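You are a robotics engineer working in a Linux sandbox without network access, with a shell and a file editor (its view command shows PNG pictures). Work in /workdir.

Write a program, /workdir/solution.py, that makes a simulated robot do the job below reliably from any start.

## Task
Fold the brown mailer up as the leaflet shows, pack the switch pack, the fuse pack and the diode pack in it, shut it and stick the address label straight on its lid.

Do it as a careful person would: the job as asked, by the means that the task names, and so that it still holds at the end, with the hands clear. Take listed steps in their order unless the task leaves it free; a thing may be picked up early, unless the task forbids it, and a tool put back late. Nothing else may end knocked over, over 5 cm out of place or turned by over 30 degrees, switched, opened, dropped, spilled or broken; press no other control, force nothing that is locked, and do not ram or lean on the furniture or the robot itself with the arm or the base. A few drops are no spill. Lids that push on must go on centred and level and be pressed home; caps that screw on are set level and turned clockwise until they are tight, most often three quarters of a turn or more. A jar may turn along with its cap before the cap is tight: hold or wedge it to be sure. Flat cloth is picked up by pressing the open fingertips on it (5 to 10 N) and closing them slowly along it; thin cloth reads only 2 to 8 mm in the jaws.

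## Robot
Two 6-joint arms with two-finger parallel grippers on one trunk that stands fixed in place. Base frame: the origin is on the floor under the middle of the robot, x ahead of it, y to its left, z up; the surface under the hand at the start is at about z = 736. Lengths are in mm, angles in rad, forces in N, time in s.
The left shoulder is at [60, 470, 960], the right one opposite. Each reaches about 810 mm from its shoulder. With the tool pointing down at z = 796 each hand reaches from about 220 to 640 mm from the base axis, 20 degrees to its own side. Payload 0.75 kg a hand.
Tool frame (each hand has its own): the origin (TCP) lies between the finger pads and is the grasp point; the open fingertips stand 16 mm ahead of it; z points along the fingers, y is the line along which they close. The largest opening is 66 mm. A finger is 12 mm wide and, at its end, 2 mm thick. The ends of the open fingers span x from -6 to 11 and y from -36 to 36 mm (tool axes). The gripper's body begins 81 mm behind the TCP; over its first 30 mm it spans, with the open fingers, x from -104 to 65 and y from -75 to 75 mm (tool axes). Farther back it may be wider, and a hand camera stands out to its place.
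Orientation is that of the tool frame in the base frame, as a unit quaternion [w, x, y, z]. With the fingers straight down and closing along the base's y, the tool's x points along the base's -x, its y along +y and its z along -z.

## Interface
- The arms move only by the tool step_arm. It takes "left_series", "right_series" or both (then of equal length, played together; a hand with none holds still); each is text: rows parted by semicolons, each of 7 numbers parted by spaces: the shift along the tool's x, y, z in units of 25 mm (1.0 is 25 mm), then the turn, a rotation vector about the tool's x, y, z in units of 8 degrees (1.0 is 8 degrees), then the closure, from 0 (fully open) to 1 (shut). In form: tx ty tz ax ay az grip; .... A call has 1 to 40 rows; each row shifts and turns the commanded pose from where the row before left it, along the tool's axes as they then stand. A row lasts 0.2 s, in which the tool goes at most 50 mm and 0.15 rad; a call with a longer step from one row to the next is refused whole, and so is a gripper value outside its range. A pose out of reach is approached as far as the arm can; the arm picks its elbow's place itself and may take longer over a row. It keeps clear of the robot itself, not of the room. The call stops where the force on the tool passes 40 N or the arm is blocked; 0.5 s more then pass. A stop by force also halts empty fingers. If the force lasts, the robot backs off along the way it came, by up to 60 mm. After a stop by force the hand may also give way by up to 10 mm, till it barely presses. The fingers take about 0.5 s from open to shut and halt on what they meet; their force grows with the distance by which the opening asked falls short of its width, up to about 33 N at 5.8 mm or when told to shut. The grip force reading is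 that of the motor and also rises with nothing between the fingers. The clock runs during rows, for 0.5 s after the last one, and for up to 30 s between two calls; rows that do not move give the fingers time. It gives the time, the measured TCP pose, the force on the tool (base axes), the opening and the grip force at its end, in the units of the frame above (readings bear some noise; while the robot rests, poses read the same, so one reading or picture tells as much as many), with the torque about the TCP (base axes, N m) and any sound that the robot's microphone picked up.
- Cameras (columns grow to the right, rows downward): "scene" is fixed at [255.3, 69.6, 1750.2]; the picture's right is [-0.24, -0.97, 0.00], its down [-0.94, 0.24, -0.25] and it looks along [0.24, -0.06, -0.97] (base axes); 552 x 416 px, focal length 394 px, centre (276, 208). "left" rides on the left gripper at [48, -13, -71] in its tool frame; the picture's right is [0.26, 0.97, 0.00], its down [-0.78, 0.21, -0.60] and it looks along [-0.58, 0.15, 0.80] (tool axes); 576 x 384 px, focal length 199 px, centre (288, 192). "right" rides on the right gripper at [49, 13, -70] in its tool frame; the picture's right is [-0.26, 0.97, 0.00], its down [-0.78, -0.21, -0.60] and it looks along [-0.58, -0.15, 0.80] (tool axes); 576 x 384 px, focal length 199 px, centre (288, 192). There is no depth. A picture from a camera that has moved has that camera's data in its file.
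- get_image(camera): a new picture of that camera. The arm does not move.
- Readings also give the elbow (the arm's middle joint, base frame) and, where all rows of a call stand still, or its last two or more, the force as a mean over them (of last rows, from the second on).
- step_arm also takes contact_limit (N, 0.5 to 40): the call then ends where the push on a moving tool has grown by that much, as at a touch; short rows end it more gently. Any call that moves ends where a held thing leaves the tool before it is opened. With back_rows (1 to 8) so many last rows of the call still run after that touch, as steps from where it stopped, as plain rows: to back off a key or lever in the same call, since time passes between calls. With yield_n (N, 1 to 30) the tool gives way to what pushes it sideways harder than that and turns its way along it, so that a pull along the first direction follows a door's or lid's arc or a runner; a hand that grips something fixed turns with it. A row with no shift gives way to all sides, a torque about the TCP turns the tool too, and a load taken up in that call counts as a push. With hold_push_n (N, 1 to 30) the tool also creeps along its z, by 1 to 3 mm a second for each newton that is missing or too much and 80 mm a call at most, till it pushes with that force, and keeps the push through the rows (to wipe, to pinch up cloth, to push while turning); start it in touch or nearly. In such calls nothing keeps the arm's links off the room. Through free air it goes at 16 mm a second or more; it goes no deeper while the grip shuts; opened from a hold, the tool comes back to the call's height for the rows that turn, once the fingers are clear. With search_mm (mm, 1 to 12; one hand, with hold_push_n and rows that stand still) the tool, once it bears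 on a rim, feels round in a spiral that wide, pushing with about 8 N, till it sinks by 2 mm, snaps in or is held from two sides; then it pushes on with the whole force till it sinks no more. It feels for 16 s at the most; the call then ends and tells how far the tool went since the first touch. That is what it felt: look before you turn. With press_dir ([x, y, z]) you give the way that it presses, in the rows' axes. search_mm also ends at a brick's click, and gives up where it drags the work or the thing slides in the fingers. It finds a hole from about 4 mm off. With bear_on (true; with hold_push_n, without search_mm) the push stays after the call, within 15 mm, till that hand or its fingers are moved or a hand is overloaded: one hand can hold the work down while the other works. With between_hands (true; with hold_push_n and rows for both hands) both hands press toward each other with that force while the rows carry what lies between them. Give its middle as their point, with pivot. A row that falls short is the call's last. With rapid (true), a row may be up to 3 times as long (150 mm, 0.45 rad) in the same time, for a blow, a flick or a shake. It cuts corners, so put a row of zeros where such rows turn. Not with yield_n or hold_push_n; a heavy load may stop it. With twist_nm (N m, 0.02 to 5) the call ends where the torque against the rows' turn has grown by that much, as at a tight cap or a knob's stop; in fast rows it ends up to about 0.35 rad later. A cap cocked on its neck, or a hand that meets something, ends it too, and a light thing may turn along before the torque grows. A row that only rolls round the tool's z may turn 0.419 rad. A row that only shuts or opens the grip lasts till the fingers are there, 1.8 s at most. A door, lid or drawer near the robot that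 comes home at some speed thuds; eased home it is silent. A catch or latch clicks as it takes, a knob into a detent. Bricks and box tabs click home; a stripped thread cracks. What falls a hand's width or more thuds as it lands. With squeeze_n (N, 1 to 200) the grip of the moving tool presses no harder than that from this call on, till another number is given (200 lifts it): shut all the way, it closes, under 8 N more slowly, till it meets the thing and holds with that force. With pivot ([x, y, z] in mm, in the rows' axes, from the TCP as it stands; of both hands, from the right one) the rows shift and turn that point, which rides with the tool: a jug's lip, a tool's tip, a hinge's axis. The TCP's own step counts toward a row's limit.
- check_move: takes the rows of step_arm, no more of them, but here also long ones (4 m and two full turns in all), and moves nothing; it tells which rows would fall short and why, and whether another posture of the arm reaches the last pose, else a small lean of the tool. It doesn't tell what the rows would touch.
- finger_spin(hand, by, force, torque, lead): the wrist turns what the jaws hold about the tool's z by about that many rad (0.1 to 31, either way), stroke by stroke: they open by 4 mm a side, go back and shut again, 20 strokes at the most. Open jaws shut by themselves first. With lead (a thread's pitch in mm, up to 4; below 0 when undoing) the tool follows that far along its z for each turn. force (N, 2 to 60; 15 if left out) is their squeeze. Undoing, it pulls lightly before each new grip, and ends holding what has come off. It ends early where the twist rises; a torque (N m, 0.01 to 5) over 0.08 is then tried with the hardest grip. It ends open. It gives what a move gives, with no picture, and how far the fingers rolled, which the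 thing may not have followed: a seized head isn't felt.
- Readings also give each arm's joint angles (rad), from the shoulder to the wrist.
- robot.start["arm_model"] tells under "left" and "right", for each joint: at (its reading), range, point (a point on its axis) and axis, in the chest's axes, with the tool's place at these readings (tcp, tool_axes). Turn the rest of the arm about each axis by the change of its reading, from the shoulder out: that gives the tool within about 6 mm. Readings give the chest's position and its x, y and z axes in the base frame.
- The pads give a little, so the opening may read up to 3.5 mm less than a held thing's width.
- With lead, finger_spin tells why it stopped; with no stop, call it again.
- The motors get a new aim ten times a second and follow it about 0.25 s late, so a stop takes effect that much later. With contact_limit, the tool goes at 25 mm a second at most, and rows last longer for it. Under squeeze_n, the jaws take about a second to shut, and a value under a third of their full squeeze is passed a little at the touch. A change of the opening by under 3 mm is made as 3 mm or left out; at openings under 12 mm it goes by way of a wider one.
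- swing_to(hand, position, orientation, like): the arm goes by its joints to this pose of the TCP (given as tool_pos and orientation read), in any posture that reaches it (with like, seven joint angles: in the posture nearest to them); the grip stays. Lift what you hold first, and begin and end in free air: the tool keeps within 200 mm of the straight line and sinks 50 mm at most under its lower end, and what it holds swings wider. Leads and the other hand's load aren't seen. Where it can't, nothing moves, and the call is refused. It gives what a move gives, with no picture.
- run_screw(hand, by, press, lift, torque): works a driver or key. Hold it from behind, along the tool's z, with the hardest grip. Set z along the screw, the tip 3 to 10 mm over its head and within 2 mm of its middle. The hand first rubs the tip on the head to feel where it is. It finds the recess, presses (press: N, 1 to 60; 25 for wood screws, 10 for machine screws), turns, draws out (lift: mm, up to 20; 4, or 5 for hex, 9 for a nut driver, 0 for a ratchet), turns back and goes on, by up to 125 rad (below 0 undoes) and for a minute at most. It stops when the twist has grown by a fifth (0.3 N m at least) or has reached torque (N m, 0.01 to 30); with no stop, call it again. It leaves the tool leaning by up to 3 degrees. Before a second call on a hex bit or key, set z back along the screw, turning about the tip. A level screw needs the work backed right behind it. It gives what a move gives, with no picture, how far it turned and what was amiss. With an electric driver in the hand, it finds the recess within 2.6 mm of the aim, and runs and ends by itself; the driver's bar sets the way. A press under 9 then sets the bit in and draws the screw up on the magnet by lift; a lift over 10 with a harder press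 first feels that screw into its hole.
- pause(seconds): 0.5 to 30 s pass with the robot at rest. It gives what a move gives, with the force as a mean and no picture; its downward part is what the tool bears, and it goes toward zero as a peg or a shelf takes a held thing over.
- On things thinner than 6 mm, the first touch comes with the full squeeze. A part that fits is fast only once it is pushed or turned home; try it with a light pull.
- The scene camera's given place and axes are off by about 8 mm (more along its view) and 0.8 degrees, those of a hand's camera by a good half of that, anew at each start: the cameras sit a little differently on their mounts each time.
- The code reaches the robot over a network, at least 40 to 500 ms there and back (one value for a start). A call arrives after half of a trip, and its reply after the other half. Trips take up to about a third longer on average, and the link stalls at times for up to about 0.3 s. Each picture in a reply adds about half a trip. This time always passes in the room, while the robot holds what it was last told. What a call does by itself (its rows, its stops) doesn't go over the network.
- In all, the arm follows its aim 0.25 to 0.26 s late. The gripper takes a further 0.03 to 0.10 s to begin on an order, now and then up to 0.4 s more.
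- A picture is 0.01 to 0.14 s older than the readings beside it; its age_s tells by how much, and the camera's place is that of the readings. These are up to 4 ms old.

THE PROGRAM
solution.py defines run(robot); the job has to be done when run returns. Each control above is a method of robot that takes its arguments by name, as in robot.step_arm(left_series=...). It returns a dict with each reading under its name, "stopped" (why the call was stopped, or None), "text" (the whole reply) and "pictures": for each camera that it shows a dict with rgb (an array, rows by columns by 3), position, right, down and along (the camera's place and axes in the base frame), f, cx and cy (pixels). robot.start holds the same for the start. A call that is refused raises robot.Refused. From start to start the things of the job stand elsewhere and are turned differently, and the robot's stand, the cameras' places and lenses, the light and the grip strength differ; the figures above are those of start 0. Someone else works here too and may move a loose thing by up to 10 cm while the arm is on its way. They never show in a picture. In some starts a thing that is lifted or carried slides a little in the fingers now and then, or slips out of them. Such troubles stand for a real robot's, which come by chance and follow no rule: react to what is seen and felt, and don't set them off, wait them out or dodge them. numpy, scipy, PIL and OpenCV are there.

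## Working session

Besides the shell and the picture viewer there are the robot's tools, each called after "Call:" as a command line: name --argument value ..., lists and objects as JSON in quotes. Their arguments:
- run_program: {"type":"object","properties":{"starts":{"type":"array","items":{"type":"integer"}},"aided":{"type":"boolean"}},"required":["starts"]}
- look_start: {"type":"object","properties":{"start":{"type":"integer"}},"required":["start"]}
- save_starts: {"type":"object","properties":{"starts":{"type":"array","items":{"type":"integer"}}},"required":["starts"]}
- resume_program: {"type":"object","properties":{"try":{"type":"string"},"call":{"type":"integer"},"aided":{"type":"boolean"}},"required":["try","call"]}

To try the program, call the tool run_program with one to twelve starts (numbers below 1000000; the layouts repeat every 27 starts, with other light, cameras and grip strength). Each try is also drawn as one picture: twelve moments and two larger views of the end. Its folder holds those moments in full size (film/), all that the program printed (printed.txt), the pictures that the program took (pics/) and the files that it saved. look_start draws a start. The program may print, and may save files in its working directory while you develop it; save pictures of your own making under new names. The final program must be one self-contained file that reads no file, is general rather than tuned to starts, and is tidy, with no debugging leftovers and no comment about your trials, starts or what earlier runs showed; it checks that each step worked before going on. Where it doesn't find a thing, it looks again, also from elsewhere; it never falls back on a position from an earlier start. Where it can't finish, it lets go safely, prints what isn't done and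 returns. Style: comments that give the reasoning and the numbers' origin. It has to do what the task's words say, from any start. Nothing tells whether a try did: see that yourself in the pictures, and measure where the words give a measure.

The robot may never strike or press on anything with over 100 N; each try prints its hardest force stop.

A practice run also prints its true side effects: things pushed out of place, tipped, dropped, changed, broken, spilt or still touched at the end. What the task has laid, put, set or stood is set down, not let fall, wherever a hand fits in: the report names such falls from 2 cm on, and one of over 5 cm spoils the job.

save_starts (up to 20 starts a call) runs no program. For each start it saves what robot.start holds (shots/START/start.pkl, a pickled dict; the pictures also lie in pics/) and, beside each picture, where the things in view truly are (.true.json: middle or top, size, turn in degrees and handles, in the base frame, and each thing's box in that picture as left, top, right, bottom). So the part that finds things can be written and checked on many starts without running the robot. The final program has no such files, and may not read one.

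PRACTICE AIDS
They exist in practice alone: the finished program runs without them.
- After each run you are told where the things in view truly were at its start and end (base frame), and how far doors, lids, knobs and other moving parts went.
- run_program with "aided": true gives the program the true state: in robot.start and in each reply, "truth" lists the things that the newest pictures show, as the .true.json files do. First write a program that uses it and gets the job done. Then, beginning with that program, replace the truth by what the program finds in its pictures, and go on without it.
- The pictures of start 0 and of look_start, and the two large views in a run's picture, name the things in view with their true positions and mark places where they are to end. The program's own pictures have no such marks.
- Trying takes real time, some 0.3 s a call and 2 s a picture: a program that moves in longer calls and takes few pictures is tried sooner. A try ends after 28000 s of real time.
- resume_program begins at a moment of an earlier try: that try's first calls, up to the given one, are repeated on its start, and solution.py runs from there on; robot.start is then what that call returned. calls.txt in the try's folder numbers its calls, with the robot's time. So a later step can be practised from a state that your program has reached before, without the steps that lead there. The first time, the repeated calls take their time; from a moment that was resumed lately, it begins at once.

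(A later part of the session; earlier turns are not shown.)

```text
truly, at the end (base frame, mm): address label middle [400.0, -166.0, 802.0], turned -134.0 degrees; thumb screw middle [487.0, -661.0, 796.0], turned -91.0 degrees; case cover middle [500.0, -763.0, 797.0], turned -91.0 degrees; thumb screw middle [485.0, -803.0, 796.0], turned -91.0 degrees; torch body middle [500.0, -763.0, 775.0], turned -91.0 degrees; grip clip middle [548.0, -728.0, 781.0], turned -91.0 degrees; scrap tray middle [357.0, -957.0, 750.0], turned -91.0 degrees
truly, parts that move: brown mailer right outer wall turns from 90 (shut) to 0 (open) degrees: -0 at the start, -0 to 90.4 on the way, 89.6 at the end; brown mailer back wall turns from 90 (shut) to 0 (open) degrees: -0 at the start, -0 to 140.6 on the way, 91.2 at the end; brown mailer right back ear turns from 90 (shut) to 0 (open) degrees: 0 at the start, -9.1 to 143.2 on the way, 89.5 at the end; brown mailer right wall top turns from 90 (shut) to 0 (open) degrees: -0 at the start, -0.1 to 138.2 on the way, 82.4 at the end; brown mailer front wall turns from 90 (shut) to 0 (open) degrees: 0 at the start, 0 to 136.6 on the way, 89.2 at the end; brown mailer right front ear turns from 90 (shut) to 0 (open) degrees: -0 at the start, -2.6 to 129.2 on the way, 89.4 at the end; brown mailer right inner wall turns from 90 (shut) to 0 (open) degrees: -0 at the start, -0 to 100.2 on the way, 96.9 at the end; brown mailer lid turns from 90 (shut) to 0 (open) degrees: -0 at the start, -3 to 91.5 on the way, 91.5 at the end
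While trying to fold the back wall: the mailer has changed its shape.
While trying to pack the fuse pack: the mailer has changed its shape.
The mailer is packed, shut and labelled.
The label is 1 degrees off straight.

start 256: the program ran to its end; ended at 1506 s after 751 calls; force stops 0; side effects: none; picture: runs/179_start256/film.png
truly, at the start (base frame, mm): brown mailer middle [419.0, -147.0, 741.0], turned -131.0 degrees; switch pack middle [273.0, 19.0, 747.0], turned -135.0 degrees; brown mailer inside top [422.0, -150.0, 742.0], turned -131.0 degrees; fuse pack middle [461.0, 137.0, 747.0], turned 32.0 degrees; diode pack middle [353.0, 20.0, 747.0], turned 109.0 degrees; address label middle [568.0, 155.0, 815.0], turned -104.0 degrees; brown mailer left front ear middle [426.0, -16.0, 741.0], turned to -0.0 degrees (shut 90.0, open 0.0); brown mailer right front ear middle [290.0, -170.0, 741.0], turned to -0.0 degrees (shut 90.0, open 0.0); brown mailer front wall middle [357.0, -92.0, 741.0], turned to 0.0 degrees (shut 90.0, open 0.0); brown mailer right outer wall middle [343.0, -233.0, 741.0], turned to -0.0 degrees (shut 90.0, open 0.0); brown mailer right wall top middle [320.0, -260.0, 741.0], turned to -0.0 degrees (shut 90.0, open 0.0); brown mailer right inner wall middle [298.0, -285.0, 741.0], turned to -0.0 degrees (shut 90.0, open 0.0); brown mailer left outer wall middle [495.0, -61.0, 741.0], turned to -0.0 degrees (shut 90.0, open 0.0); brown mailer left wall top middle [518.0, -34.0, 741.0], turned to -0.0 degrees (shut 90.0, open 0.0); brown mailer left inner wall middle [541.0, -9.0, 741.0], turned to -0.0 degrees (shut 90.0, open 0.0); brown mailer right back ear middle [413.0, -278.0, 741.0], turned to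 0.0 degrees (shut 90.0, open 0.0)
truly, at the end (base frame, mm): address label middle [417.0, -172.0, 804.0], turned -134.0 degrees; thumb screw middle [456.0, -596.0, 798.0], turned -90.0 degrees; thumb screw middle [456.0, -737.0, 798.0], turned -90.0 degrees; case cover middle [471.0, -697.0, 799.0], turned -90.0 degrees; torch body middle [471.0, -697.0, 776.0], turned -90.0 degrees; grip clip middle [518.0, -662.0, 783.0], turned -90.0 degrees; scrap tray middle [331.0, -893.0, 752.0], turned -90.0 degrees
truly, parts that move: brown mailer left front ear turns from 90 (shut) to 0 (open) degrees: -0 at the start, -1.9 to 130.5 on the way, 89.4 at the end; brown mailer right front ear turns from 90 (shut) to 0 (open) degrees: -0 at the start, -1.9 to 133.3 on the way, 89.4 at the end; brown mailer front wall turns from 90 (shut) to 0 (open) degrees: 0 at the start, -0.2 to 135.9 on the way, 89.2 at the end; brown mailer right outer wall turns from 90 (shut) to 0 (open) degrees: -0 at the start, -0 to 90.4 on the way, 89.6 at the end; brown mailer right wall top turns from 90 (shut) to 0 (open) degrees: -0 at the start, -0 to 139.9 on the way, 94.6 at the end; brown mailer right inner wall turns from 90 (shut) to 0 (open) degrees: -0 at the start, -0 to 97.9 on the way, 84.7 at the end; brown mailer left outer wall turns from 90 (shut) to 0 (open) degrees: -0 at the start, -0 to 90.4 on the way, 89.6 at the end; brown mailer left wall top turns from 90 (shut) to 0 (open) degrees: -0 at the start, -0.1 to 147.3 on the way, 86.8 at the end
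While trying to centre the packs: there is no free place on the table where the arms can do this.
While trying to centre the packs: there is no free place on the table where the arms can do this.
While trying to centre the packs: there is no free place on the table where the arms can do this.
The mailer is packed, shut and labelled.
The label is 0 degrees off straight.

start 257: the program ran to its end; ended at 1298 s after 658 calls; force stops 0; side effects: none; picture: runs/179_start257/film.png
truly, at the start (base frame, mm): brown mailer middle [387.0, -164.0, 745.0], turned -79.0 degrees; switch pack middle [279.0, 143.0, 751.0], turned -58.0 degrees; brown mailer inside top [391.0, -163.0, 746.0], turned -79.0 degrees; fuse pack middle [407.0, 116.0, 751.0], turned 159.0 degrees; diode pack middle [368.0, 183.0, 751.0], turned 15.0 degrees; address label middle [511.0, 141.0, 818.0], turned -103.0 degrees; brown mailer left front ear middle [288.0, -78.0, 745.0], turned to -0.0 degrees (shut 90.0, open 0.0); brown mailer left outer wall middle [366.0, -51.0, 745.0], turned to -0.0 degrees (shut 90.0, open 0.0); brown mailer front wall middle [306.0, -179.0, 745.0], turned to 0.0 degrees (shut 90.0, open 0.0); brown mailer left wall top middle [359.0, -16.0, 745.0], turned to -0.0 degrees (shut 90.0, open 0.0); brown mailer left inner wall middle [353.0, 17.0, 745.0], turned to -0.0 degrees (shut 90.0, open 0.0); brown mailer left back ear middle [448.0, -48.0, 745.0], turned to 0.0 degrees (shut 90.0, open 0.0); brown mailer back wall middle [469.0, -148.0, 745.0], turned to -0.0 degrees (shut 90.0, open 0.0); brown mailer right front ear middle [326.0, -280.0, 745.0], turned to -0.0 degrees (shut 90.0, open 0.0); brown mailer right outer wall middle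 [408.0, -277.0, 745.0], turned to -0.0 degrees (shut 90.0, open 0.0); brown mailer right back ear middle [486.0, -250.0, 745.0], turned to 0.0 degrees (shut 90.0, open 0.0)
truly, at the end (base frame, mm): address label middle [426.0, -193.0, 807.0], turned -126.0 degrees; thumb screw middle [569.0, -573.0, 802.0], turned -79.0 degrees; thumb screw middle [595.0, -712.0, 802.0], turned -79.0 degrees; case cover middle [602.0, -670.0, 803.0], turned -79.0 degrees; torch body middle [602.0, -670.0, 780.0], turned -79.0 degrees; grip clip middle [642.0, -626.0, 786.0], turned -79.0 degrees; scrap tray middle [500.0, -888.0, 756.0], turned -79.0 degrees
truly, parts that move: brown mailer left front ear turns from 90 (shut) to 0 (open) degrees: -0 at the start, -3.1 to 150.9 on the way, 89.4 at the end; brown mailer left outer wall turns from 90 (shut) to 0 (open) degrees: -0 at the start, -0 to 90.4 on the way, 89.6 at the end; brown mailer front wall turns from 90 (shut) to 0 (open) degrees: 0 at the start, 0 to 137.1 on the way, 89.2 at the end; brown mailer left wall top turns from 90 (shut) to 0 (open) degrees: -0 at the start, -0 to 150.2 on the way, 94.9 at the end; brown mailer left inner wall turns from 90 (shut) to 0 (open) degrees: -0 at the start, -0 to 95.7 on the way, 84.4 at the end; brown mailer left back ear turns from 90 (shut) to 0 (open) degrees: 0 at the start, -1 to 145.3 on the way, 89.4 at the end; brown mailer back wall turns from 90 (shut) to 0 (open) degrees: -0 at the start, -0 to 139.5 on the way, 91.2 at the end; brown mailer right front ear turns from 90 (shut) to 0 (open) degrees: -0 at the start, -3.1 to 126 on the way, 89.4 at the end
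The mailer is packed, shut and labelled.
The label is 0 degrees off straight.

start 258: the program ran to its end; ended at 1581 s after 707 calls; force stops 0; side effects: none; picture: runs/179_start258/film.png
truly, at the start (base frame, mm): brown mailer middle [352.0, -70.0, 739.0], turned -137.0 degrees; switch pack middle [224.0, 292.0, 745.0], turned -41.0 degrees; brown mailer inside top [355.0, -72.0, 740.0], turned -137.0 degrees; fuse pack middle [368.0, 356.0, 745.0], turned -66.0 degrees; diode pack middle [291.0, 167.0, 745.0], turned -125.0 degrees; address label middle [453.0, 163.0, 813.0], turned -67.0 degrees; brown mailer front wall middle [295.0, -9.0, 739.0], turned to 0.0 degrees (shut 90.0, open 0.0); brown mailer right front ear middle [221.0, -80.0, 739.0], turned to -0.0 degrees (shut 90.0, open 0.0); brown mailer right outer wall middle [268.0, -148.0, 739.0], turned to -0.0 degrees (shut 90.0, open 0.0); brown mailer right wall top middle [243.0, -172.0, 739.0], turned to -0.0 degrees (shut 90.0, open 0.0); brown mailer back wall middle [409.0, -130.0, 739.0], turned to -0.0 degrees (shut 90.0, open 0.0); brown mailer left front ear middle [371.0, 60.0, 739.0], turned to -0.0 degrees (shut 90.0, open 0.0); brown mailer right back ear middle [333.0, -199.0, 739.0], turned to 0.0 degrees (shut 90.0, open 0.0); brown mailer right inner wall middle [218.0, -196.0, 739.0], turned to -0.0 degrees (shut 90.0, open 0.0); brown mailer left outer wall middle [436.0, 9.0, 739.0], turned to -0.0 degrees (shut 90.0, open 0.0); label feeder middle [508.0, 186.0, 775.0], turned -67.0 degrees
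truly, at the end (base frame, mm): address label middle [381.0, -171.0, 801.0], turned 42.0 degrees; thumb screw middle [415.0, -625.0, 796.0], turned -86.0 degrees; case cover middle [427.0, -584.0, 797.0], turned -86.0 degrees; thumb screw middle [406.0, -484.0, 796.0], turned -86.0 degrees; torch body middle [427.0, -584.0, 774.0], turned -86.0 degrees; grip clip middle [472.0, -545.0, 781.0], turned -86.0 degrees; scrap tray middle [302.0, -790.0, 750.0], turned -86.0 degrees; dead battery middle [502.0, -782.0, 752.0], turned -80.0 degrees; label feeder middle [508.0, 186.0, 775.0], turned -67.0 degrees
truly, parts that move: brown mailer front wall turns from 90 (shut) to 0 (open) degrees: 0 at the start, 0 to 136.6 on the way, 89.2 at the end; brown mailer right front ear turns from 90 (shut) to 0 (open) degrees: -0 at the start, -2.5 to 131.4 on the way, 89.4 at the end; brown mailer right outer wall turns from 90 (shut) to 0 (open) degrees: -0 at the start, -0 to 90.4 on the way, 89.6 at the end; brown mailer right wall top turns from 90 (shut) to 0 (open) degrees: -0 at the start, -0 to 147 on the way, 84.1 at the end; brown mailer back wall turns from 90 (shut) to 0 (open) degrees: -0 at the start, -0 to 138.7 on the way, 91.2 at the end; brown mailer left front ear turns from 90 (shut) to 0 (open) degrees: -0 at the start, -2.5 to 125.3 on the way, 89.4 at the end; brown mailer right back ear turns from 90 (shut) to 0 (open) degrees: 0 at the start, -5.8 to 142.4 on the way, 89.5 at the end; brown mailer right inner wall turns from 90 (shut) to 0 (open) degrees: -0 at the start, -0 to 99.1 on the way, 95.2 at the end
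While trying to pack the diode pack: the diode pack is not where it was.
The mailer is packed, shut and labelled.
The label is 1 degrees off straight.

start 259: the program ran to its end; ended at 1666 s after 841 calls; force stops 0; side effects: none; picture: runs/179_start259/film.png
truly, at the start (base frame, mm): brown mailer middle [319.0, -172.0, 732.0], turned -93.0 degrees; switch pack middle [301.0, 149.0, 738.0], turned 66.0 degrees; brown mailer inside top [323.0, -172.0, 733.0], turned -93.0 degrees; fuse pack middle [230.0, 44.0, 738.0], turned -117.0 degrees; diode pack middle [398.0, 102.0, 738.0], turned 146.0 degrees; address label middle [481.0, 137.0, 806.0], turned -115.0 degrees; brown mailer back wall middle [402.0, -176.0, 732.0], turned to -0.0 degrees (shut 90.0, open 0.0); brown mailer left back ear middle [406.0, -74.0, 732.0], turned to 0.0 degrees (shut 90.0, open 0.0); brown mailer lid middle [483.0, -181.0, 732.0], turned to -0.0 degrees (shut 90.0, open 0.0); brown mailer left outer wall middle [326.0, -57.0, 732.0], turned to -0.0 degrees (shut 90.0, open 0.0); brown mailer left lid wing middle [489.0, -86.0, 732.0], turned to 0.0 degrees (shut 90.0, open 0.0); brown mailer right back ear middle [394.0, -279.0, 732.0], turned to 0.0 degrees (shut 90.0, open 0.0); label feeder middle [535.0, 112.0, 768.0], turned -115.0 degrees; brown mailer left wall top middle [328.0, -22.0, 732.0], turned to -0.0 degrees (shut 90.0, open 0.0); brown mailer right lid wing middle [477.0, -276.0, 732.0], turned to 0.0 degrees (shut 90.0, open 0.0); brown mailer front wall middle [236.0, -167.0, 732.0], turned to 0.0 degrees (shut 90.0, open 0.0)
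truly, at the end (base frame, mm): address label middle [333.0, -179.0, 795.0], turned -142.0 degrees; thumb screw middle [332.0, -620.0, 789.0], turned -96.0 degrees; case cover middle [336.0, -723.0, 790.0], turned -96.0 degrees; thumb screw middle [317.0, -761.0, 789.0], turned -96.0 degrees; grip clip middle [387.0, -692.0, 774.0], turned -96.0 degrees; torch body middle [336.0, -723.0, 767.0], turned -96.0 degrees; leaflet middle [623.0, -759.0, 863.0], turned -96.0 degrees; scrap tray middle [177.0, -903.0, 743.0], turned -96.0 degrees; dead battery middle [375.0, -930.0, 745.0], turned -90.0 degrees
truly, parts that move: brown mailer back wall turns from 90 (shut) to 0 (open) degrees: -0 at the start, -0 to 137.8 on the way, 91.2 at the end; brown mailer left back ear turns from 90 (shut) to 0 (open) degrees: 0 at the start, -1 to 145.3 on the way, 89.4 at the end; brown mailer lid turns from 90 (shut) to 0 (open) degrees: -0 at the start, -2.1 to 91.5 on the way, 91.5 at the end; brown mailer left outer wall turns from 90 (shut) to 0 (open) degrees: -0 at the start, -0 to 90.4 on the way, 89.6 at the end; brown mailer left lid wing turns from 90 (shut) to 0 (open) degrees: 0 at the start, -3.4 to 158.3 on the way, 89.3 at the end; brown mailer right back ear turns from 90 (shut) to 0 (open) degrees: 0 at the start, -4.5 to 141.5 on the way, 89.5 at the end; brown mailer left wall top turns from 90 (shut) to 0 (open) degrees: -0 at the start, -0.1 to 147.9 on the way, 94.8 at the end; brown mailer right lid wing turns from 90 (shut) to 0 (open) degrees: 0 at the start, 0 to 159.7 on the way, 90.2 at the end
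While trying to roll the right side in: a move was cut short (out of reach).
While trying to pack the fuse pack: the fuse pack is not in the hand.
The mailer is packed, shut and labelled.
The label is 0 degrees off straight.

start 260: the program ran to its end; ended at 1538 s after 672 calls; force stops 0; side effects: none; picture: runs/179_start260/film.png
truly, at the start (base frame, mm): brown mailer middle [391.0, -250.0, 743.0], turned -43.0 degrees; switch pack middle [385.0, 54.0, 749.0], turned -99.0 degrees; brown mailer inside top [393.0, -247.0, 744.0], turned -43.0 degrees; fuse pack middle [395.0, 162.0, 749.0], turned -154.0 degrees; diode pack middle [508.0, 96.0, 749.0], turned -83.0 degrees; address label middle [587.0, 139.0, 817.0], turned -124.0 degrees; brown mailer left outer wall middle [306.0, -172.0, 743.0], turned to -0.0 degrees (shut 90.0, open 0.0); brown mailer left wall top middle [280.0, -148.0, 743.0], turned to -0.0 degrees (shut 90.0, open 0.0); brown mailer left back ear middle [370.0, -120.0, 743.0], turned to 0.0 degrees (shut 90.0, open 0.0); brown mailer left inner wall middle [255.0, -125.0, 743.0], turned to -0.0 degrees (shut 90.0, open 0.0); brown mailer left front ear middle [260.0, -240.0, 743.0], turned to -0.0 degrees (shut 90.0, open 0.0); brown mailer back wall middle [447.0, -188.0, 743.0], turned to -0.0 degrees (shut 90.0, open 0.0); brown mailer left lid wing middle [432.0, -64.0, 743.0], turned to 0.0 degrees (shut 90.0, open 0.0); brown mailer front wall middle [335.0, -311.0, 743.0], turned to 0.0 degrees (shut 90.0, open 0.0); brown mailer lid middle [502.0, -128.0, 743.0], turned to -0.0 degrees (shut 90.0, open 0.0); brown mailer right back ear middle [521.0, -259.0, 743.0], turned to 0.0 degrees (shut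 90.0, open 0.0)
truly, at the end (base frame, mm): address label middle [433.0, -142.0, 805.0], turned -124.0 degrees; thumb screw middle [457.0, -647.0, 800.0], turned -95.0 degrees; case cover middle [464.0, -750.0, 801.0], turned -95.0 degrees; thumb screw middle [446.0, -788.0, 800.0], turned -95.0 degrees; torch body middle [464.0, -750.0, 778.0], turned -95.0 degrees; grip clip middle [514.0, -718.0, 785.0], turned -95.0 degrees; scrap tray middle [308.0, -933.0, 754.0], turned -95.0 degrees
truly, parts that move: brown mailer left outer wall turns from 90 (shut) to 0 (open) degrees: -0 at the start, -0 to 90.4 on the way, 89.6 at the end; brown mailer left wall top turns from 90 (shut) to 0 (open) degrees: -0 at the start, -0 to 148.6 on the way, 94.8 at the end; brown mailer left back ear turns from 90 (shut) to 0 (open) degrees: 0 at the start, -1 to 144.1 on the way, 89.4 at the end; brown mailer left inner wall turns from 90 (shut) to 0 (open) degrees: -0 at the start, -0 to 95 on the way, 84.5 at the end; brown mailer left front ear turns from 90 (shut) to 0 (open) degrees: -0 at the start, -1.6 to 133.9 on the way, 89.4 at the end; brown mailer back wall turns from 90 (shut) to 0 (open) degrees: -0 at the start, -0 to 140.2 on the way, 91.2 at the end; brown mailer left lid wing turns from 90 (shut) to 0 (open) degrees: 0 at the start, -2.4 to 159.2 on the way, 90.4 at the end; brown mailer front wall turns from 90 (shut) to 0 (open) degrees: 0 at the start, -0.2 to 135.7 on the way, 89.2 at the end
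While trying to make room: the fingers have not closed squarely on the switch pack.
The mailer is packed, shut and labelled.
The label is 0 degrees off straight.
```

```bash
cd /workdir && cat > /tmp/ends.py <<'E'
import sys,glob,json,re,numpy as np
from PIL import Image,ImageDraw
run=sys.argv[1]; L=eval(sys.argv[2])
o=Image.new('RGB',(1280,960))
for k,(s,p) in enumerate(L.items()):
    f=sorted(glob.glob(f'/workdir/runs/{run}_start{s}/pics/*_scene.png'),key=lambda f:int(f.split('/')[-1].split('_')[0]))[-1]; c=json.load(open(f[:-4]+'.json'))
    d=np.subtract(p,c['position']); z=d@c['along']; u,v=c['cx']+c['f']*(d@c['right'])/z,c['cy']+c['f']*(d@c['down'])/z
    im=Image.open(f).convert('RGB').crop((int(u-60),int(v-60),int(u+60),int(v+60))).resize((320,320),Image.LANCZOS); ImageDraw.Draw(im).text((4,4),str(s),fill='yellow'); o.paste(im,(320*(k%4),320*(k//4)))
o.save(f'/tmp/ends_{run}.png')
E
python3 /tmp/ends.py 179 "{249:(304,-230,798),250:(395,-119,804),251:(316,-75,807),252:(420,-162,810),253:(419,-191,795),254:(406,-132,810),255:(400,-166,802),256:(417,-172,804),257:(426,-193,807),258:(381,-171,801),259:(333,-179,795),260:(433,-142,805)}"; ls runs/179_start252/pics | grep png | sed 's/.png//' | sort -n | awk -F_ '$1>730{printf "%s%s ",$1,substr($2,1,1)}'; grep -n "def press_lid" -A16 src/70_folding.py; grep -n "def shut\b" -B1 -A4 src/20_mailer.py;  grep -n "def holding_top" -A10 src/*.py
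```

```text
731s 732r 738s 739r 742s 743r 744l 751s 752r 763s 764l 765r 768s 769l 770r 778s 779l 791s 792r 793l 795s 796r 803s 804r 806s 807r 814s 815r 817s 818r 819l 829s 830r 841s 842l 843r 845s 846r 853s 854l 855r 857s 860s 861l 862r 864s 865r 873s 874l 875r 877s 880s 881l 882r 884s 885r 892s 893l 894r 897s 900s 901l 902r 904s 905r 913s 914l 915r 917s 920s 921l 922r 924s 925r 933s 934l 935r 937s 940s 941l 942r 944s 945r 953s 954l 955r 968s 969l 970s 990s 991s 993s 994r 1005s 1006s 174:def press_lid(shape):
175-    return Task([rocking(shape, 'lid', spots_on('lid', 85, (-30, 0, 30)), {'lid': 91, 'tuck': 89}, 20)])
151-    @property
152:    def shut(self):
153-        return self.slope('lid') > 176
154-
155-    def corners(self, name):
156-        outline = PANELS[name].outline
src/70_folding.py:137:def holding_top(shape, lid_angles=(30, 60, 80, 90)):
src/70_folding.py-138-    """Hold the box down by a side's top.  The hand comes from outside, and its tip must
src/70_folding.py-139-    not overhang the inner wall, along which a wing comes down at 74 from the middle."""
src/70_folding.py-140-    tops = [(sx * 81.5, y, 66.5) for sx in BOTH for y in (-36, -15, 10)]
src/70_folding.py-141-    holder = pressing(shape, tops, [{'lid': angle} for angle in lid_angles], -14 * Z, (32, 43, 54))
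src/70_folding.py-142-    spots, axes = holder.ways.spot, holder.ways.axes
src/70_folding.py-143-    overhang = 79 - abs(spots[:, 0]) + np.ptp(TIP_X) * abs(axes[:, 0, 0])
src/70_folding.py-144-    holder.ways.cost[:] += 0.3 * np.maximum(overhang, 0) ** 2
src/70_folding.py-145-    return holder.keeping((axes[:, 0, 2] * spots[:, 0] < -35) & (overhang < 3.5))
src/70_folding.py-146-
src/70_folding.py-147-
```

View /tmp/ends_179.png

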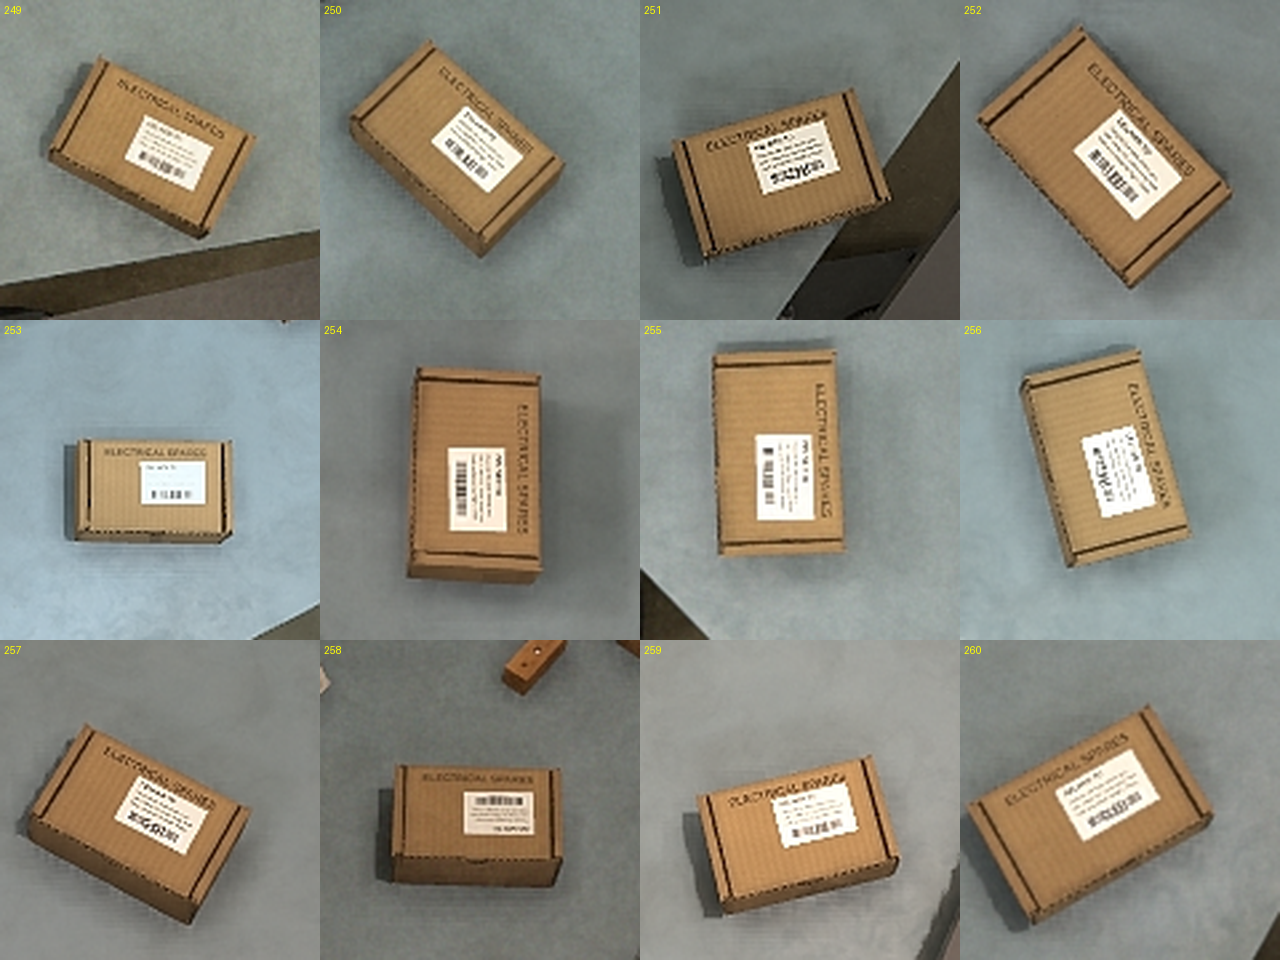

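```bash
cd /workdir && python3 - <<'E'
from PIL import Image,ImageDraw
import json,numpy as np
d='runs/179_start252/pics/'
o=Image.new('RGB',(1296,864))
for k,n in enumerate(['732_right','739_right','743_right','819_left','842_left','843_right','855_right','882_right','955_right']):
    im=Image.open(d+n+'.png').convert('RGB').crop((120,0,456,224)).resize((432,288),Image.LANCZOS); ImageDraw.Draw(im).text((4,4),n,fill='yellow'); o.paste(im,(432*(k%3),288*(k//3)))
o.save('/tmp/v252.png')
E
cat > /tmp/inbox.py <<'E'
"""for each try, the last scene picture in which most pack colour shows (ie before the lid is shut)"""
import sys,glob,json,numpy as np,cv2
from PIL import Image,ImageDraw
run=sys.argv[1]; o=Image.new('RGB',(1280,960))
for k,dn in enumerate(sorted(glob.glob(f'/workdir/runs/{run}_start*'))):
    fs=sorted(glob.glob(dn+'/pics/*.png'),key=lambda f:int(f.split('/')[-1].split('_')[0]))
    for f in fs[::-1]:
        rgb=np.array(Image.open(f).convert('RGB')); h,s,v=np.moveaxis(cv2.cvtColor(rgb,cv2.COLOR_RGB2HSV).astype(int),2,0)
        ms=[(abs(h-108)<8)&(s>130)&(v>50),(abs(h-62)<16)&(s>100)&(v>45),((h<6)|(h>174))&(s>160)&(v>60)]
        r=40 if 'scene' in f else 70
        m=np.min([cv2.boxFilter(x.astype(np.float32),-1,(2*r,2*r),normalize=False) for x in ms],0)
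        if m.max()>(25 if 'scene' in f else 70):
            y,x=np.argwhere(m>0.9*m.max()).mean(0).astype(int); r=int(r*1.5)
            im=Image.fromarray(rgb).crop((x-r,y-r,x+r,y+r)).resize((320,320),Image.LANCZOS); ImageDraw.Draw(im).text((4,4),dn[-3:]+' '+f.split('/')[-1],fill='yellow'); o.paste(im,(320*(k%4),320*(k//4))); break
o.save(f'/tmp/in_{run}.png')
E
python3 /tmp/inbox.py 179
```

```text
(no output)
```

View /tmp/in_179.png

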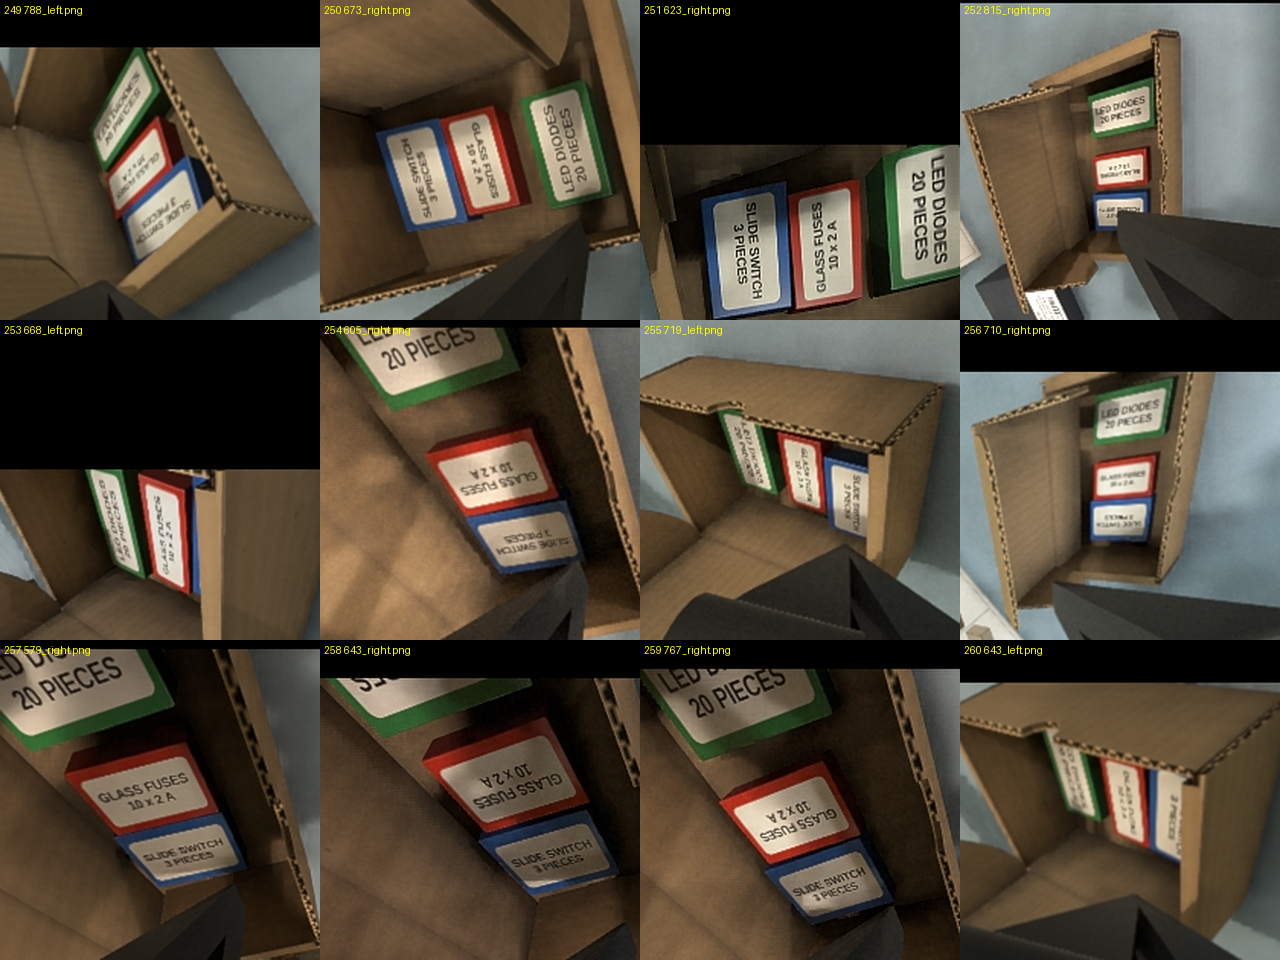

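View /tmp/v252.png

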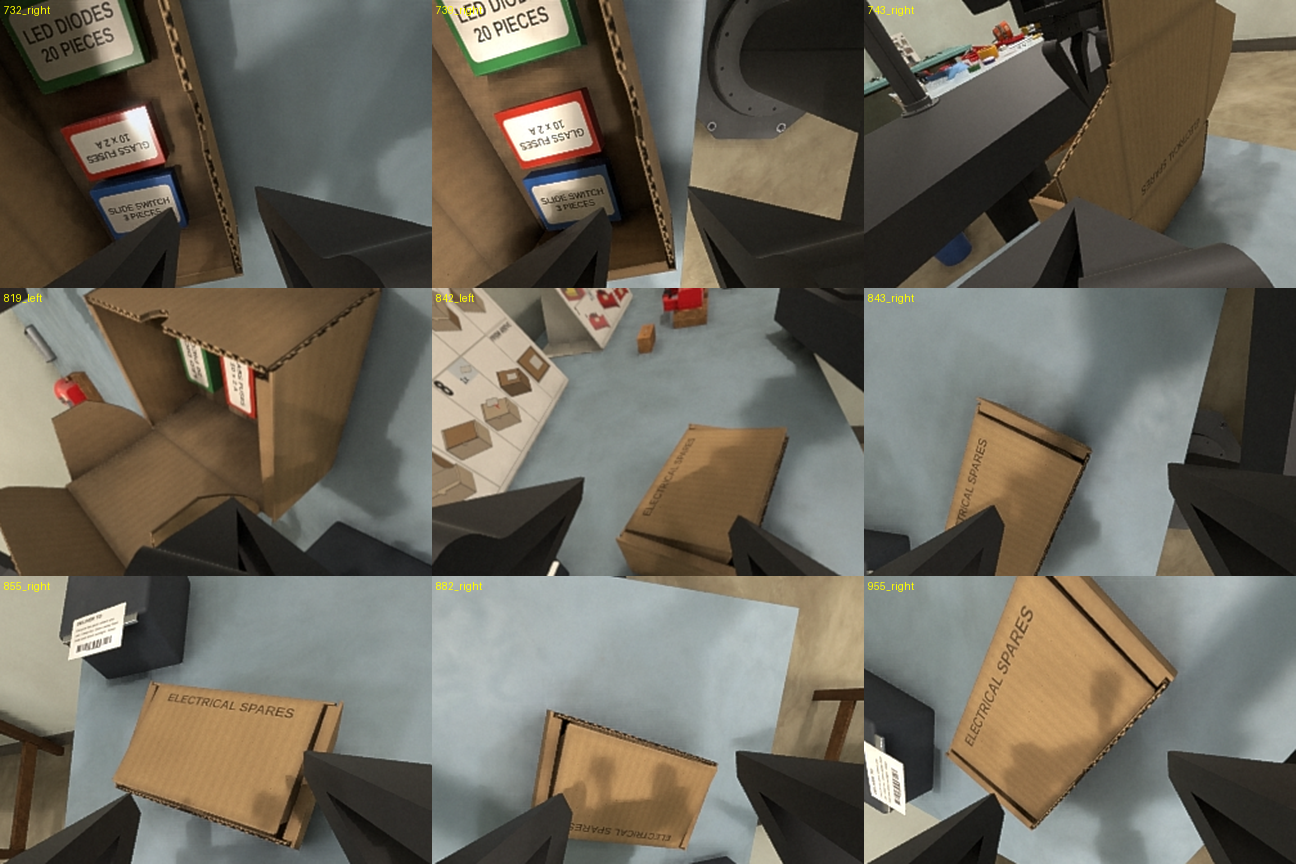

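```bash
cd /workdir && python3 build.py && grep -h "centre" runs/1[3-6]*/log.txt | grep "@" | cut -c1-200 | tail -8; cat > /tmp/n1.py <<'E'
import sys; sys.path.insert(0,'/workdir/dev'); from replay import *
import time
np.set_printoptions(suppress=True,precision=2,linewidth=200)
def mb(L):
    st=pickle.load(gzip.open(f'/workdir/mock/{L}.gz')); b=Job.__new__(Job); b.rig=Rig.__new__(Rig); b.rig.left,b.rig.right=b.rig.arms=[Arm.__new__(Arm) for _ in range(2)]
    for a,d in zip(b.rig.arms,st['arms']): a.__dict__.update(d)
    b.rig.__dict__.update(st['rig']); b.room=Room.__new__(Room); b.room.__dict__.update(st['room']); b.room.put_packs({}); return b
if __name__=='__main__':
  for L in (9,13):
    b=mb(L); b.mailer=TRAY.at(lying(400,-180,b.rig.table_z,-120)); S=Stations(b.room,b.rig.arms,b.mailer)
    for x,y in ((48,4),(52,4),(56,4),(52,-6),(-48,4),(-54,4)):
        t=nudge_pack(lying(x,y,CARD+PACK_HEIGHT,90),abs(x)+20-66+6); t0=time.time()
        g=S.best_for([t],np.random.default_rng(0),0) if len(t.strokes[0].ways.cost) else None
        w=t.strokes[0].ways; z=-w.axes[:,:3,2]
        print(L,x,y,[len(s.ways.cost) for s in t.strokes],sorted({(int(round(float(a))),int(round(float(e)))) for a,e in zip(heading(z),np.degrees(np.arcsin(z[:,2])))}),w.cost.min(initial=99).round(1),g is not None and (S.poses[g][:2,3],yaw_of(S.poses[g]).round(),round(cast_task(b.room,b.rig.arms,t,S.poses[g])[0],1)),round(time.time()-t0),'alone',round(cast_task(b.room,b.rig.arms,Task(t.strokes[:1]),b.mailer.pose)[0],1))
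E
python3 /tmp/n1.py
```

```text
694 1403s DELIVER 677 centre seen[-51, 2]/90 [-51,4,12]/89/0 @685
708 1423s DELIVER 694 centre seen[-50, 10]/85 [-49,12,12]/84/0 @699
722 1440s DELIVER 708 centre seen[-51, 9]/84 [-49,11,12]/84/0 @713
694 1402s DELIVER 677 centre seen[-51, 2]/90 [-51,4,12]/89/0 @685
708 1422s DELIVER 694 centre seen[-51, 9]/84 [-49,11,12]/83/0 @699
721 1438s DELIVER 708 centre seen[-51, 11]/84 [-49,12,12]/84/0 @713
703 1417s DELIVER 677 centre seen[-51, 2]/90 [-51,4,12]/89/0 @687
9 48 4 [2, 142] [(-120, 70)] 3.5 (array([ 380., -180.]), np.float64(-110.0), np.float64(3.8)) 1 alone 3.6
9 52 4 [0, 142] [] 99.0 False 0 alone inf
9 56 4 [0, 142] [] 99.0 False 0 alone inf
9 52 -6 [4, 142] [(-150, 60), (-150, 70), (-120, 70)] 3.1 (array([ 380., -180.]), np.float64(-110.0), np.float64(3.9)) 1 alone 3.4
9 -48 4 [2, 142] [(-60, 70)] 3.5 (array([ 400., -120.]), np.float64(-90.0), np.float64(6.0)) 1 alone 3.6
9 -54 4 [0, 142] [] 99.0 False 0 alone inf
13 48 4 [2, 142] [(-120, 70)] 3.5 (array([ 380., -160.]), np.float64(-120.0), np.float64(3.8)) 1 alone 3.6
13 52 4 [0, 142] [] 99.0 False 0 alone inf
13 56 4 [0, 142] [] 99.0 False 0 alone inf
13 52 -6 [4, 142] [(-150, 60), (-150, 70), (-120, 70)] 3.1 (array([ 380., -160.]), np.float64(-120.0), np.float64(3.9)) 1 alone 3.4
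13 -48 4 [2, 142] [(-60, 70)] 3.5 (array([360., -80.]), np.float64(-110.0), np.float64(5.8)) 1 alone 3.6
13 -54 4 [0, 142] [] 99.0 False 0 alone inf
```

```bash
cd /workdir && cat > /tmp/n2.py <<'E'
import sys; sys.path.insert(0,'/tmp'); from n1 import *
def nudge2(pose, by):
    inward = -np.sign(pose[0, 3]) * X
    def keys_for(shape, ways):
        on = Key(touching(ways.axes, 1, 0, ways.spot, -Z), 0, shape, speed=12, push=-7 * Z, wait=0.2)
        slid = on._replace(tool=shift(by * inward) @ on.tool, push=on.push + 3 * inward, wait=0.6)
        return [backed_off(on, 45, 45), backed_off(on, 0, 6), on, slid, backed_off(slid, 0, 8), backed_off(slid, 45, 45)]
    ways = all_ways([pose[:3, 3] - a * inward - f*Y for a in (8,3) for f in (0,10,18)], range(-165,0,15), (60, 65,70,75, 80), ALL_ROUND[::2])
    return Task([Stroke(TRAY, ways, keys_for), holding_top(TRAY, ())])
b=mb(9); b.mailer=TRAY.at(lying(400,-180,b.rig.table_z,-120)); S=Stations(b.room,b.rig.arms,b.mailer)
for x,y in ((48,4),(52,4),(56,4),(59,4),(52,14),(52,-10),(-48,4),(-54,4),(-57,4)):
    t0=time.time(); t=nudge2(lying(x,y,CARD+PACK_HEIGHT,90),abs(x)+20-66+6)
    g=S.best_for([t],np.random.default_rng(0),0) if len(t.strokes[0].ways.cost) else None
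    w=t.strokes[0].ways; d=(w.spot[:,:2]-[x,y]).round().astype(int)
    r=g is not None and cast_task(b.room,b.rig.arms,t,S.poses[g])
    print(x,y,{tuple(map(int,u)):(int((d==u).all(1).sum()),float(w.cost[(d==u).all(1)].min().round(1))) for u in np.unique(d,axis=0)},r and (S.poses[g][:2,3],int(yaw_of(S.poses[g])),float(round(r[0],1)),d[r[1][0].way]),round(time.time()-t0))
E
python3 /tmp/n2.py; grep -l "DELIVER 677 centre" runs/*/log.txt; for f in $(grep -l "703 1417s DELIVER 677 centre" runs/*/log.txt); do grep -v " look " $f | cut -c1-150 | head -14; tail -22 $(dirname $f)/solution.py; done
```

```text
48 4 {(3, -18): (25, 2.7), (3, -10): (45, 1.8), (3, 0): (35, 1.6), (8, -18): (13, 2.8), (8, -10): (30, 1.8), (8, 0): (20, 2.1)} (array([ 380., -180.]), -109, 1.9, array([3, 0])) 3
52 4 {(3, -18): (17, 2.8), (3, -10): (33, 1.8), (3, 0): (25, 2.1), (8, -18): (8, 3.5), (8, -10): (18, 2.0), (8, 0): (14, 2.1)} (array([ 380., -180.]), -109, 2.4, array([  3, -10])) 2
56 4 {(3, -18): (8, 3.5), (3, -10): (20, 1.9), (3, 0): (16, 2.1), (8, -18): (4, 3.5), (8, -10): (8, 3.4), (8, 0): (6, 2.1)} (array([ 380., -180.]), -109, 2.4, array([  3, -10])) 2
59 4 {(3, -18): (6, 3.7), (3, -10): (11, 3.1), (3, 0): (10, 2.1), (8, -18): (2, 3.5), (8, -10): (3, 3.8), (8, 0): (2, 2.3)} (array([ 380., -180.]), -109, 2.8, array([3, 0])) 2
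52 14 {(3, -18): (27, 1.9), (3, -10): (25, 2.1), (3, 0): (19, 1.2), (8, -18): (15, 2.5), (8, -10): (14, 2.1), (8, 0): (7, 2.8)} (array([ 380., -180.]), -109, 2.1, array([3, 0])) 2
52 -10 {(3, -10): (3, 3.8), (3, 0): (29, 2.1), (8, -10): (2, 3.8), (8, 0): (12, 2.2)} (array([ 380., -180.]), -109, 2.5, array([3, 0])) 2
-48 4 {(-8, -18): (13, 2.8), (-8, -10): (30, 1.8), (-8, 0): (20, 2.1), (-3, -18): (25, 2.7), (-3, -10): (45, 1.8), (-3, 0): (35, 1.6)} (array([ 420., -160.]), -69, 3.6, array([-3,  0])) 5
-54 4 {(-8, -18): (6, 3.5), (-8, -10): (11, 3.1), (-8, 0): (10, 2.1), (-3, -18): (11, 2.9), (-3, -10): (27, 1.8), (-3, 0): (19, 2.1)} (array([ 360., -140.]), -109, 3.5, array([ -3, -10])) 3
-57 4 {(-8, -18): (3, 3.5), (-8, -10): (8, 3.6), (-8, 0): (6, 2.1), (-3, -18): (8, 3.7), (-3, -10): (18, 2.0), (-3, 0): (14, 2.1)} (array([380., -80.]), -100, 3.5, array([ -3, -10])) 3
runs/147_start160/log.txt
runs/150_start160/log.txt
runs/153_start160/log.txt
677 1383s SAVED 
687 1394s engage R@[-59,2,19] az-60 el70 r90 f0 L@[82,-36,66] az-30 el43 r135 f0
687 1394s SAVED 
703 1417s DELIVER 677 centre seen[-51, 2]/90 [-51,4,12]/89/0 @687
703 1417s SAVED 
711 1432s DELIVER 703 centre seen[-40, 12]/85 [-38,13,12]/84/0 seen[-2, 0]/88 [-1,2,12]/89/0 seen[40, 5]/84 [41,6,12]/85/0
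    try: f(b)
    finally: log('DELIVER',k,'centre',*INFO)
Job.centre_packs=centre
Job.lay_label=lay; Job.dab_label=dab
trace(Packer,'apply_label',lambda b,r,*p:INFO.append(' '.join(map(wstr,p))))
Job.fold=fold; Job.deliver=deliver; Job.perform=perform
trace(Handler,'drag',lambda b,r,parts,track:INFO.append('dD'[len(parts)-1]))
trace(Handler,'tow',lambda b,r,parts,track:INFO.append('t'))
def print(*a,file=None):
    import builtins
    builtins.print(*a,file=file) if file or not str(a[:1]).startswith("('While") else log('SETBACK',str(a[0]).split(': ',1)[-1].split('(')[0])
def main(robot):
    b=begin(robot,Job); b.centred=SPY.n>700 and '160' not in os.getcwd()
    if '160' in os.getcwd():
        for _ in range(3):
            if not b.centred: b.centre_packs()
        return
    if SPY.n==749: fine('perform',3)
    global TRIES
    TRIES=3
    Job.lay_label=lambda b:(SPY.pause(seconds=30),b.park(),b.look(),log(SPY.tstr()),1/0)
    b.work()
```

```bash
cd /workdir && python3 - <<'E'
def sub(p,a,b):
    s=open(p).read(); assert s.count(a)==1,(p,a,s.count(a)); open(p,'w').write(s.replace(a,b))
sub('src/75_packing.py','''    ways = all_ways([pose[:3, 3] - 8 * inward], ALL_ROUND[::2], (60, 70, 80), ALL_ROUND[::3])
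''','''    # So near a wall few ways leave the hand room, so they have to be finely graded.
    spots = [pose[:3, 3] - 8 * inward + y * Y for y in (0, -7)]
    ways = all_ways(spots, range(-165, 0, 15), range(60, 81, 5), ALL_ROUND[::2])
''')
import glob
pics=sorted(int(f.split('/')[-1].split('_')[0]) for f in glob.glob('runs/179_start252/pics/*.png')); pics=[p for p in pics if p>0]
calls=[int(l.split()[0]) for l in open('runs/179_start252/calls.txt') if 'get_image' in l]
print(len(pics),len(calls)); print([(p,c) for p,c in zip(pics[::-1],calls[::-1]) if 695<p<745][::-1])
print(sorted(f.split('/')[-1][:-4] for f in glob.glob('runs/179_start252/pics/7[0-3]*.png')))
E
python3 build.py && python3 /tmp/n1.py | sed 's/\[(.*)\] //' | cut -c1-150; python3 build.py dev/aid.py dev/x_calonly.py
```

```text
372 372
[(696, 670), (697, 671), (698, 672), (710, 684), (711, 685), (718, 692), (719, 693), (720, 694), (721, 695), (722, 696), (724, 698), (727, 701), (728, 702), (729, 703), (731, 705), (732, 706), (738, 712), (739, 713), (742, 716), (743, 717), (744, 718)]
['710_scene', '711_right', '718_scene', '719_left', '720_right', '721_left', '722_right', '724_scene', '727_scene', '728_left', '729_right', '731_scene', '732_right', '738_scene', '739_right']
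9 48 4 [44, 142] 2.1 (array([ 380., -180.]), np.float64(-110.0), np.float64(2.6)) 2 alone 2.1
9 52 4 [29, 142] 2.1 (array([ 380., -180.]), np.float64(-110.0), np.float64(2.6)) 2 alone 2.1
9 56 4 [13, 142] 2.1 (array([ 380., -180.]), np.float64(-110.0), np.float64(2.6)) 1 alone 2.1
9 52 -6 [27, 142] 2.0 (array([ 380., -180.]), np.float64(-110.0), np.float64(2.5)) 1 alone 2.0
9 -48 4 [44, 142] 2.1 (array([340., -60.]), np.float64(-110.0), np.float64(3.3)) 2 alone 2.3
9 -54 4 [19, 142] 2.1 (array([ 420., -160.]), np.float64(-70.0), np.float64(4.5)) 1 alone 2.6
13 48 4 [44, 142] 2.1 (array([ 380., -160.]), np.float64(-120.0), np.float64(2.5)) 2 alone 2.1
13 52 4 [29, 142] 2.1 (array([ 360., -200.]), np.float64(-110.0), np.float64(2.6)) 1 alone 2.1
13 56 4 [13, 142] 2.1 (array([ 360., -200.]), np.float64(-110.0), np.float64(2.6)) 1 alone 2.1
13 52 -6 [27, 142] 2.0 (array([ 380., -160.]), np.float64(-120.0), np.float64(2.6)) 1 alone 2.0
13 -48 4 [44, 142] 2.1 (array([380., -80.]), np.float64(-130.0), np.float64(3.2)) 2 alone 2.3
13 -54 4 [19, 142] 2.1 (array([380., -80.]), np.float64(-130.0), np.float64(3.8)) 1 alone 2.6
```

Call:
run_program --starts '[252]' --aided true

```text
start 252: the program crashed; ended at 111 s after 51 calls; force stops 0; side effects: none; picture: runs/180_start252/film.png
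truly, at the start (base frame, mm): brown mailer middle [379.0, -299.0, 747.0], turned 157.0 degrees; switch pack middle [401.0, 29.0, 754.0], turned 160.0 degrees; brown mailer inside top [377.0, -303.0, 749.0], turned 157.0 degrees; fuse pack middle [546.0, -18.0, 754.0], turned -43.0 degrees; diode pack middle [387.0, -66.0, 754.0], turned 131.0 degrees; address label middle [585.0, -59.0, 821.0], turned -107.0 degrees; brown mailer back wall middle [346.0, -375.0, 747.0], turned to -0.0 degrees (shut 90.0, open 0.0); brown mailer left outer wall middle [484.0, -345.0, 747.0], turned to -0.0 degrees (shut 90.0, open 0.0); brown mailer front wall middle [412.0, -223.0, 747.0], turned to 0.0 degrees (shut 90.0, open 0.0); brown mailer left back ear middle [440.0, -415.0, 747.0], turned to 0.0 degrees (shut 90.0, open 0.0); brown mailer left front ear middle [505.0, -265.0, 747.0], turned to -0.0 degrees (shut 90.0, open 0.0); brown mailer left wall top middle [516.0, -359.0, 747.0], turned to -0.0 degrees (shut 90.0, open 0.0); brown mailer right outer wall middle [273.0, -253.0, 747.0], turned to -0.0 degrees (shut 90.0, open 0.0); brown mailer right back ear middle [252.0, -333.0, 747.0], turned to 0.0 degrees (shut 90.0, open 0.0); brown mailer lid middle [313.0, -450.0, 747.0], turned to -0.0 degrees (shut 90.0, open 0.0); brown mailer right front ear middle [317.0, -183.0, 747.0], turned to -0.0 degrees (shut 90.0, open 0.0)
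truly, at the end (base frame, mm): brown mailer middle [379.0, -299.0, 747.0], turned 157.0 degrees; switch pack middle [401.0, 29.0, 754.0], turned 160.0 degrees; brown mailer inside top [377.0, -303.0, 749.0], turned 157.0 degrees; fuse pack middle [546.0, -18.0, 754.0], turned -43.0 degrees; diode pack middle [387.0, -66.0, 754.0], turned 131.0 degrees; address label middle [585.0, -59.0, 821.0], turned -107.0 degrees; thumb screw middle [311.0, -775.0, 804.0], turned -104.0 degrees; brown mailer tuck flap middle [282.0, -521.0, 747.0], turned to -0.0 degrees (shut 90.0, open 0.0); case cover middle [300.0, -878.0, 805.0], turned -104.0 degrees; brown mailer lid middle [313.0, -450.0, 747.0], turned to -0.0 degrees (shut 90.0, open 0.0); brown mailer left lid wing middle [401.0, -488.0, 747.0], turned to 0.0 degrees (shut 90.0, open 0.0); grip clip middle [355.0, -855.0, 789.0], turned -104.0 degrees; brown mailer right lid wing middle [226.0, -412.0, 747.0], turned to 0.0 degrees (shut 90.0, open 0.0); torch body middle [300.0, -878.0, 783.0], turned -104.0 degrees; brown mailer back wall middle [346.0, -375.0, 747.0], turned to -0.0 degrees (shut 90.0, open 0.0); brown mailer left back ear middle [440.0, -415.0, 747.0], turned to 0.0 degrees (shut 90.0, open 0.0)
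truly, parts that move: brown mailer back wall turns from 90 (shut) to 0 (open) degrees: -0 at the start, -0 to -0 on the way, -0 at the end; brown mailer left outer wall turns from 90 (shut) to 0 (open) degrees: -0 at the start, -0 to -0 on the way, -0 at the end; brown mailer front wall turns from 90 (shut) to 0 (open) degrees: 0 at the start, 0 to 0 on the way, 0 at the end; brown mailer left back ear turns from 90 (shut) to 0 (open) degrees: 0 at the start, 0 to 0 on the way, 0 at the end; brown mailer left front ear turns from 90 (shut) to 0 (open) degrees: -0 at the start, -0 to -0 on the way, -0 at the end; brown mailer left wall top turns from 90 (shut) to 0 (open) degrees: -0 at the start, -0 to -0 on the way, -0 at the end; brown mailer right outer wall turns from 90 (shut) to 0 (open) degrees: -0 at the start, -0 to -0 on the way, -0 at the end; brown mailer right back ear turns from 90 (shut) to 0 (open) degrees: 0 at the start, 0 to 0 on the way, 0 at the end
test
```

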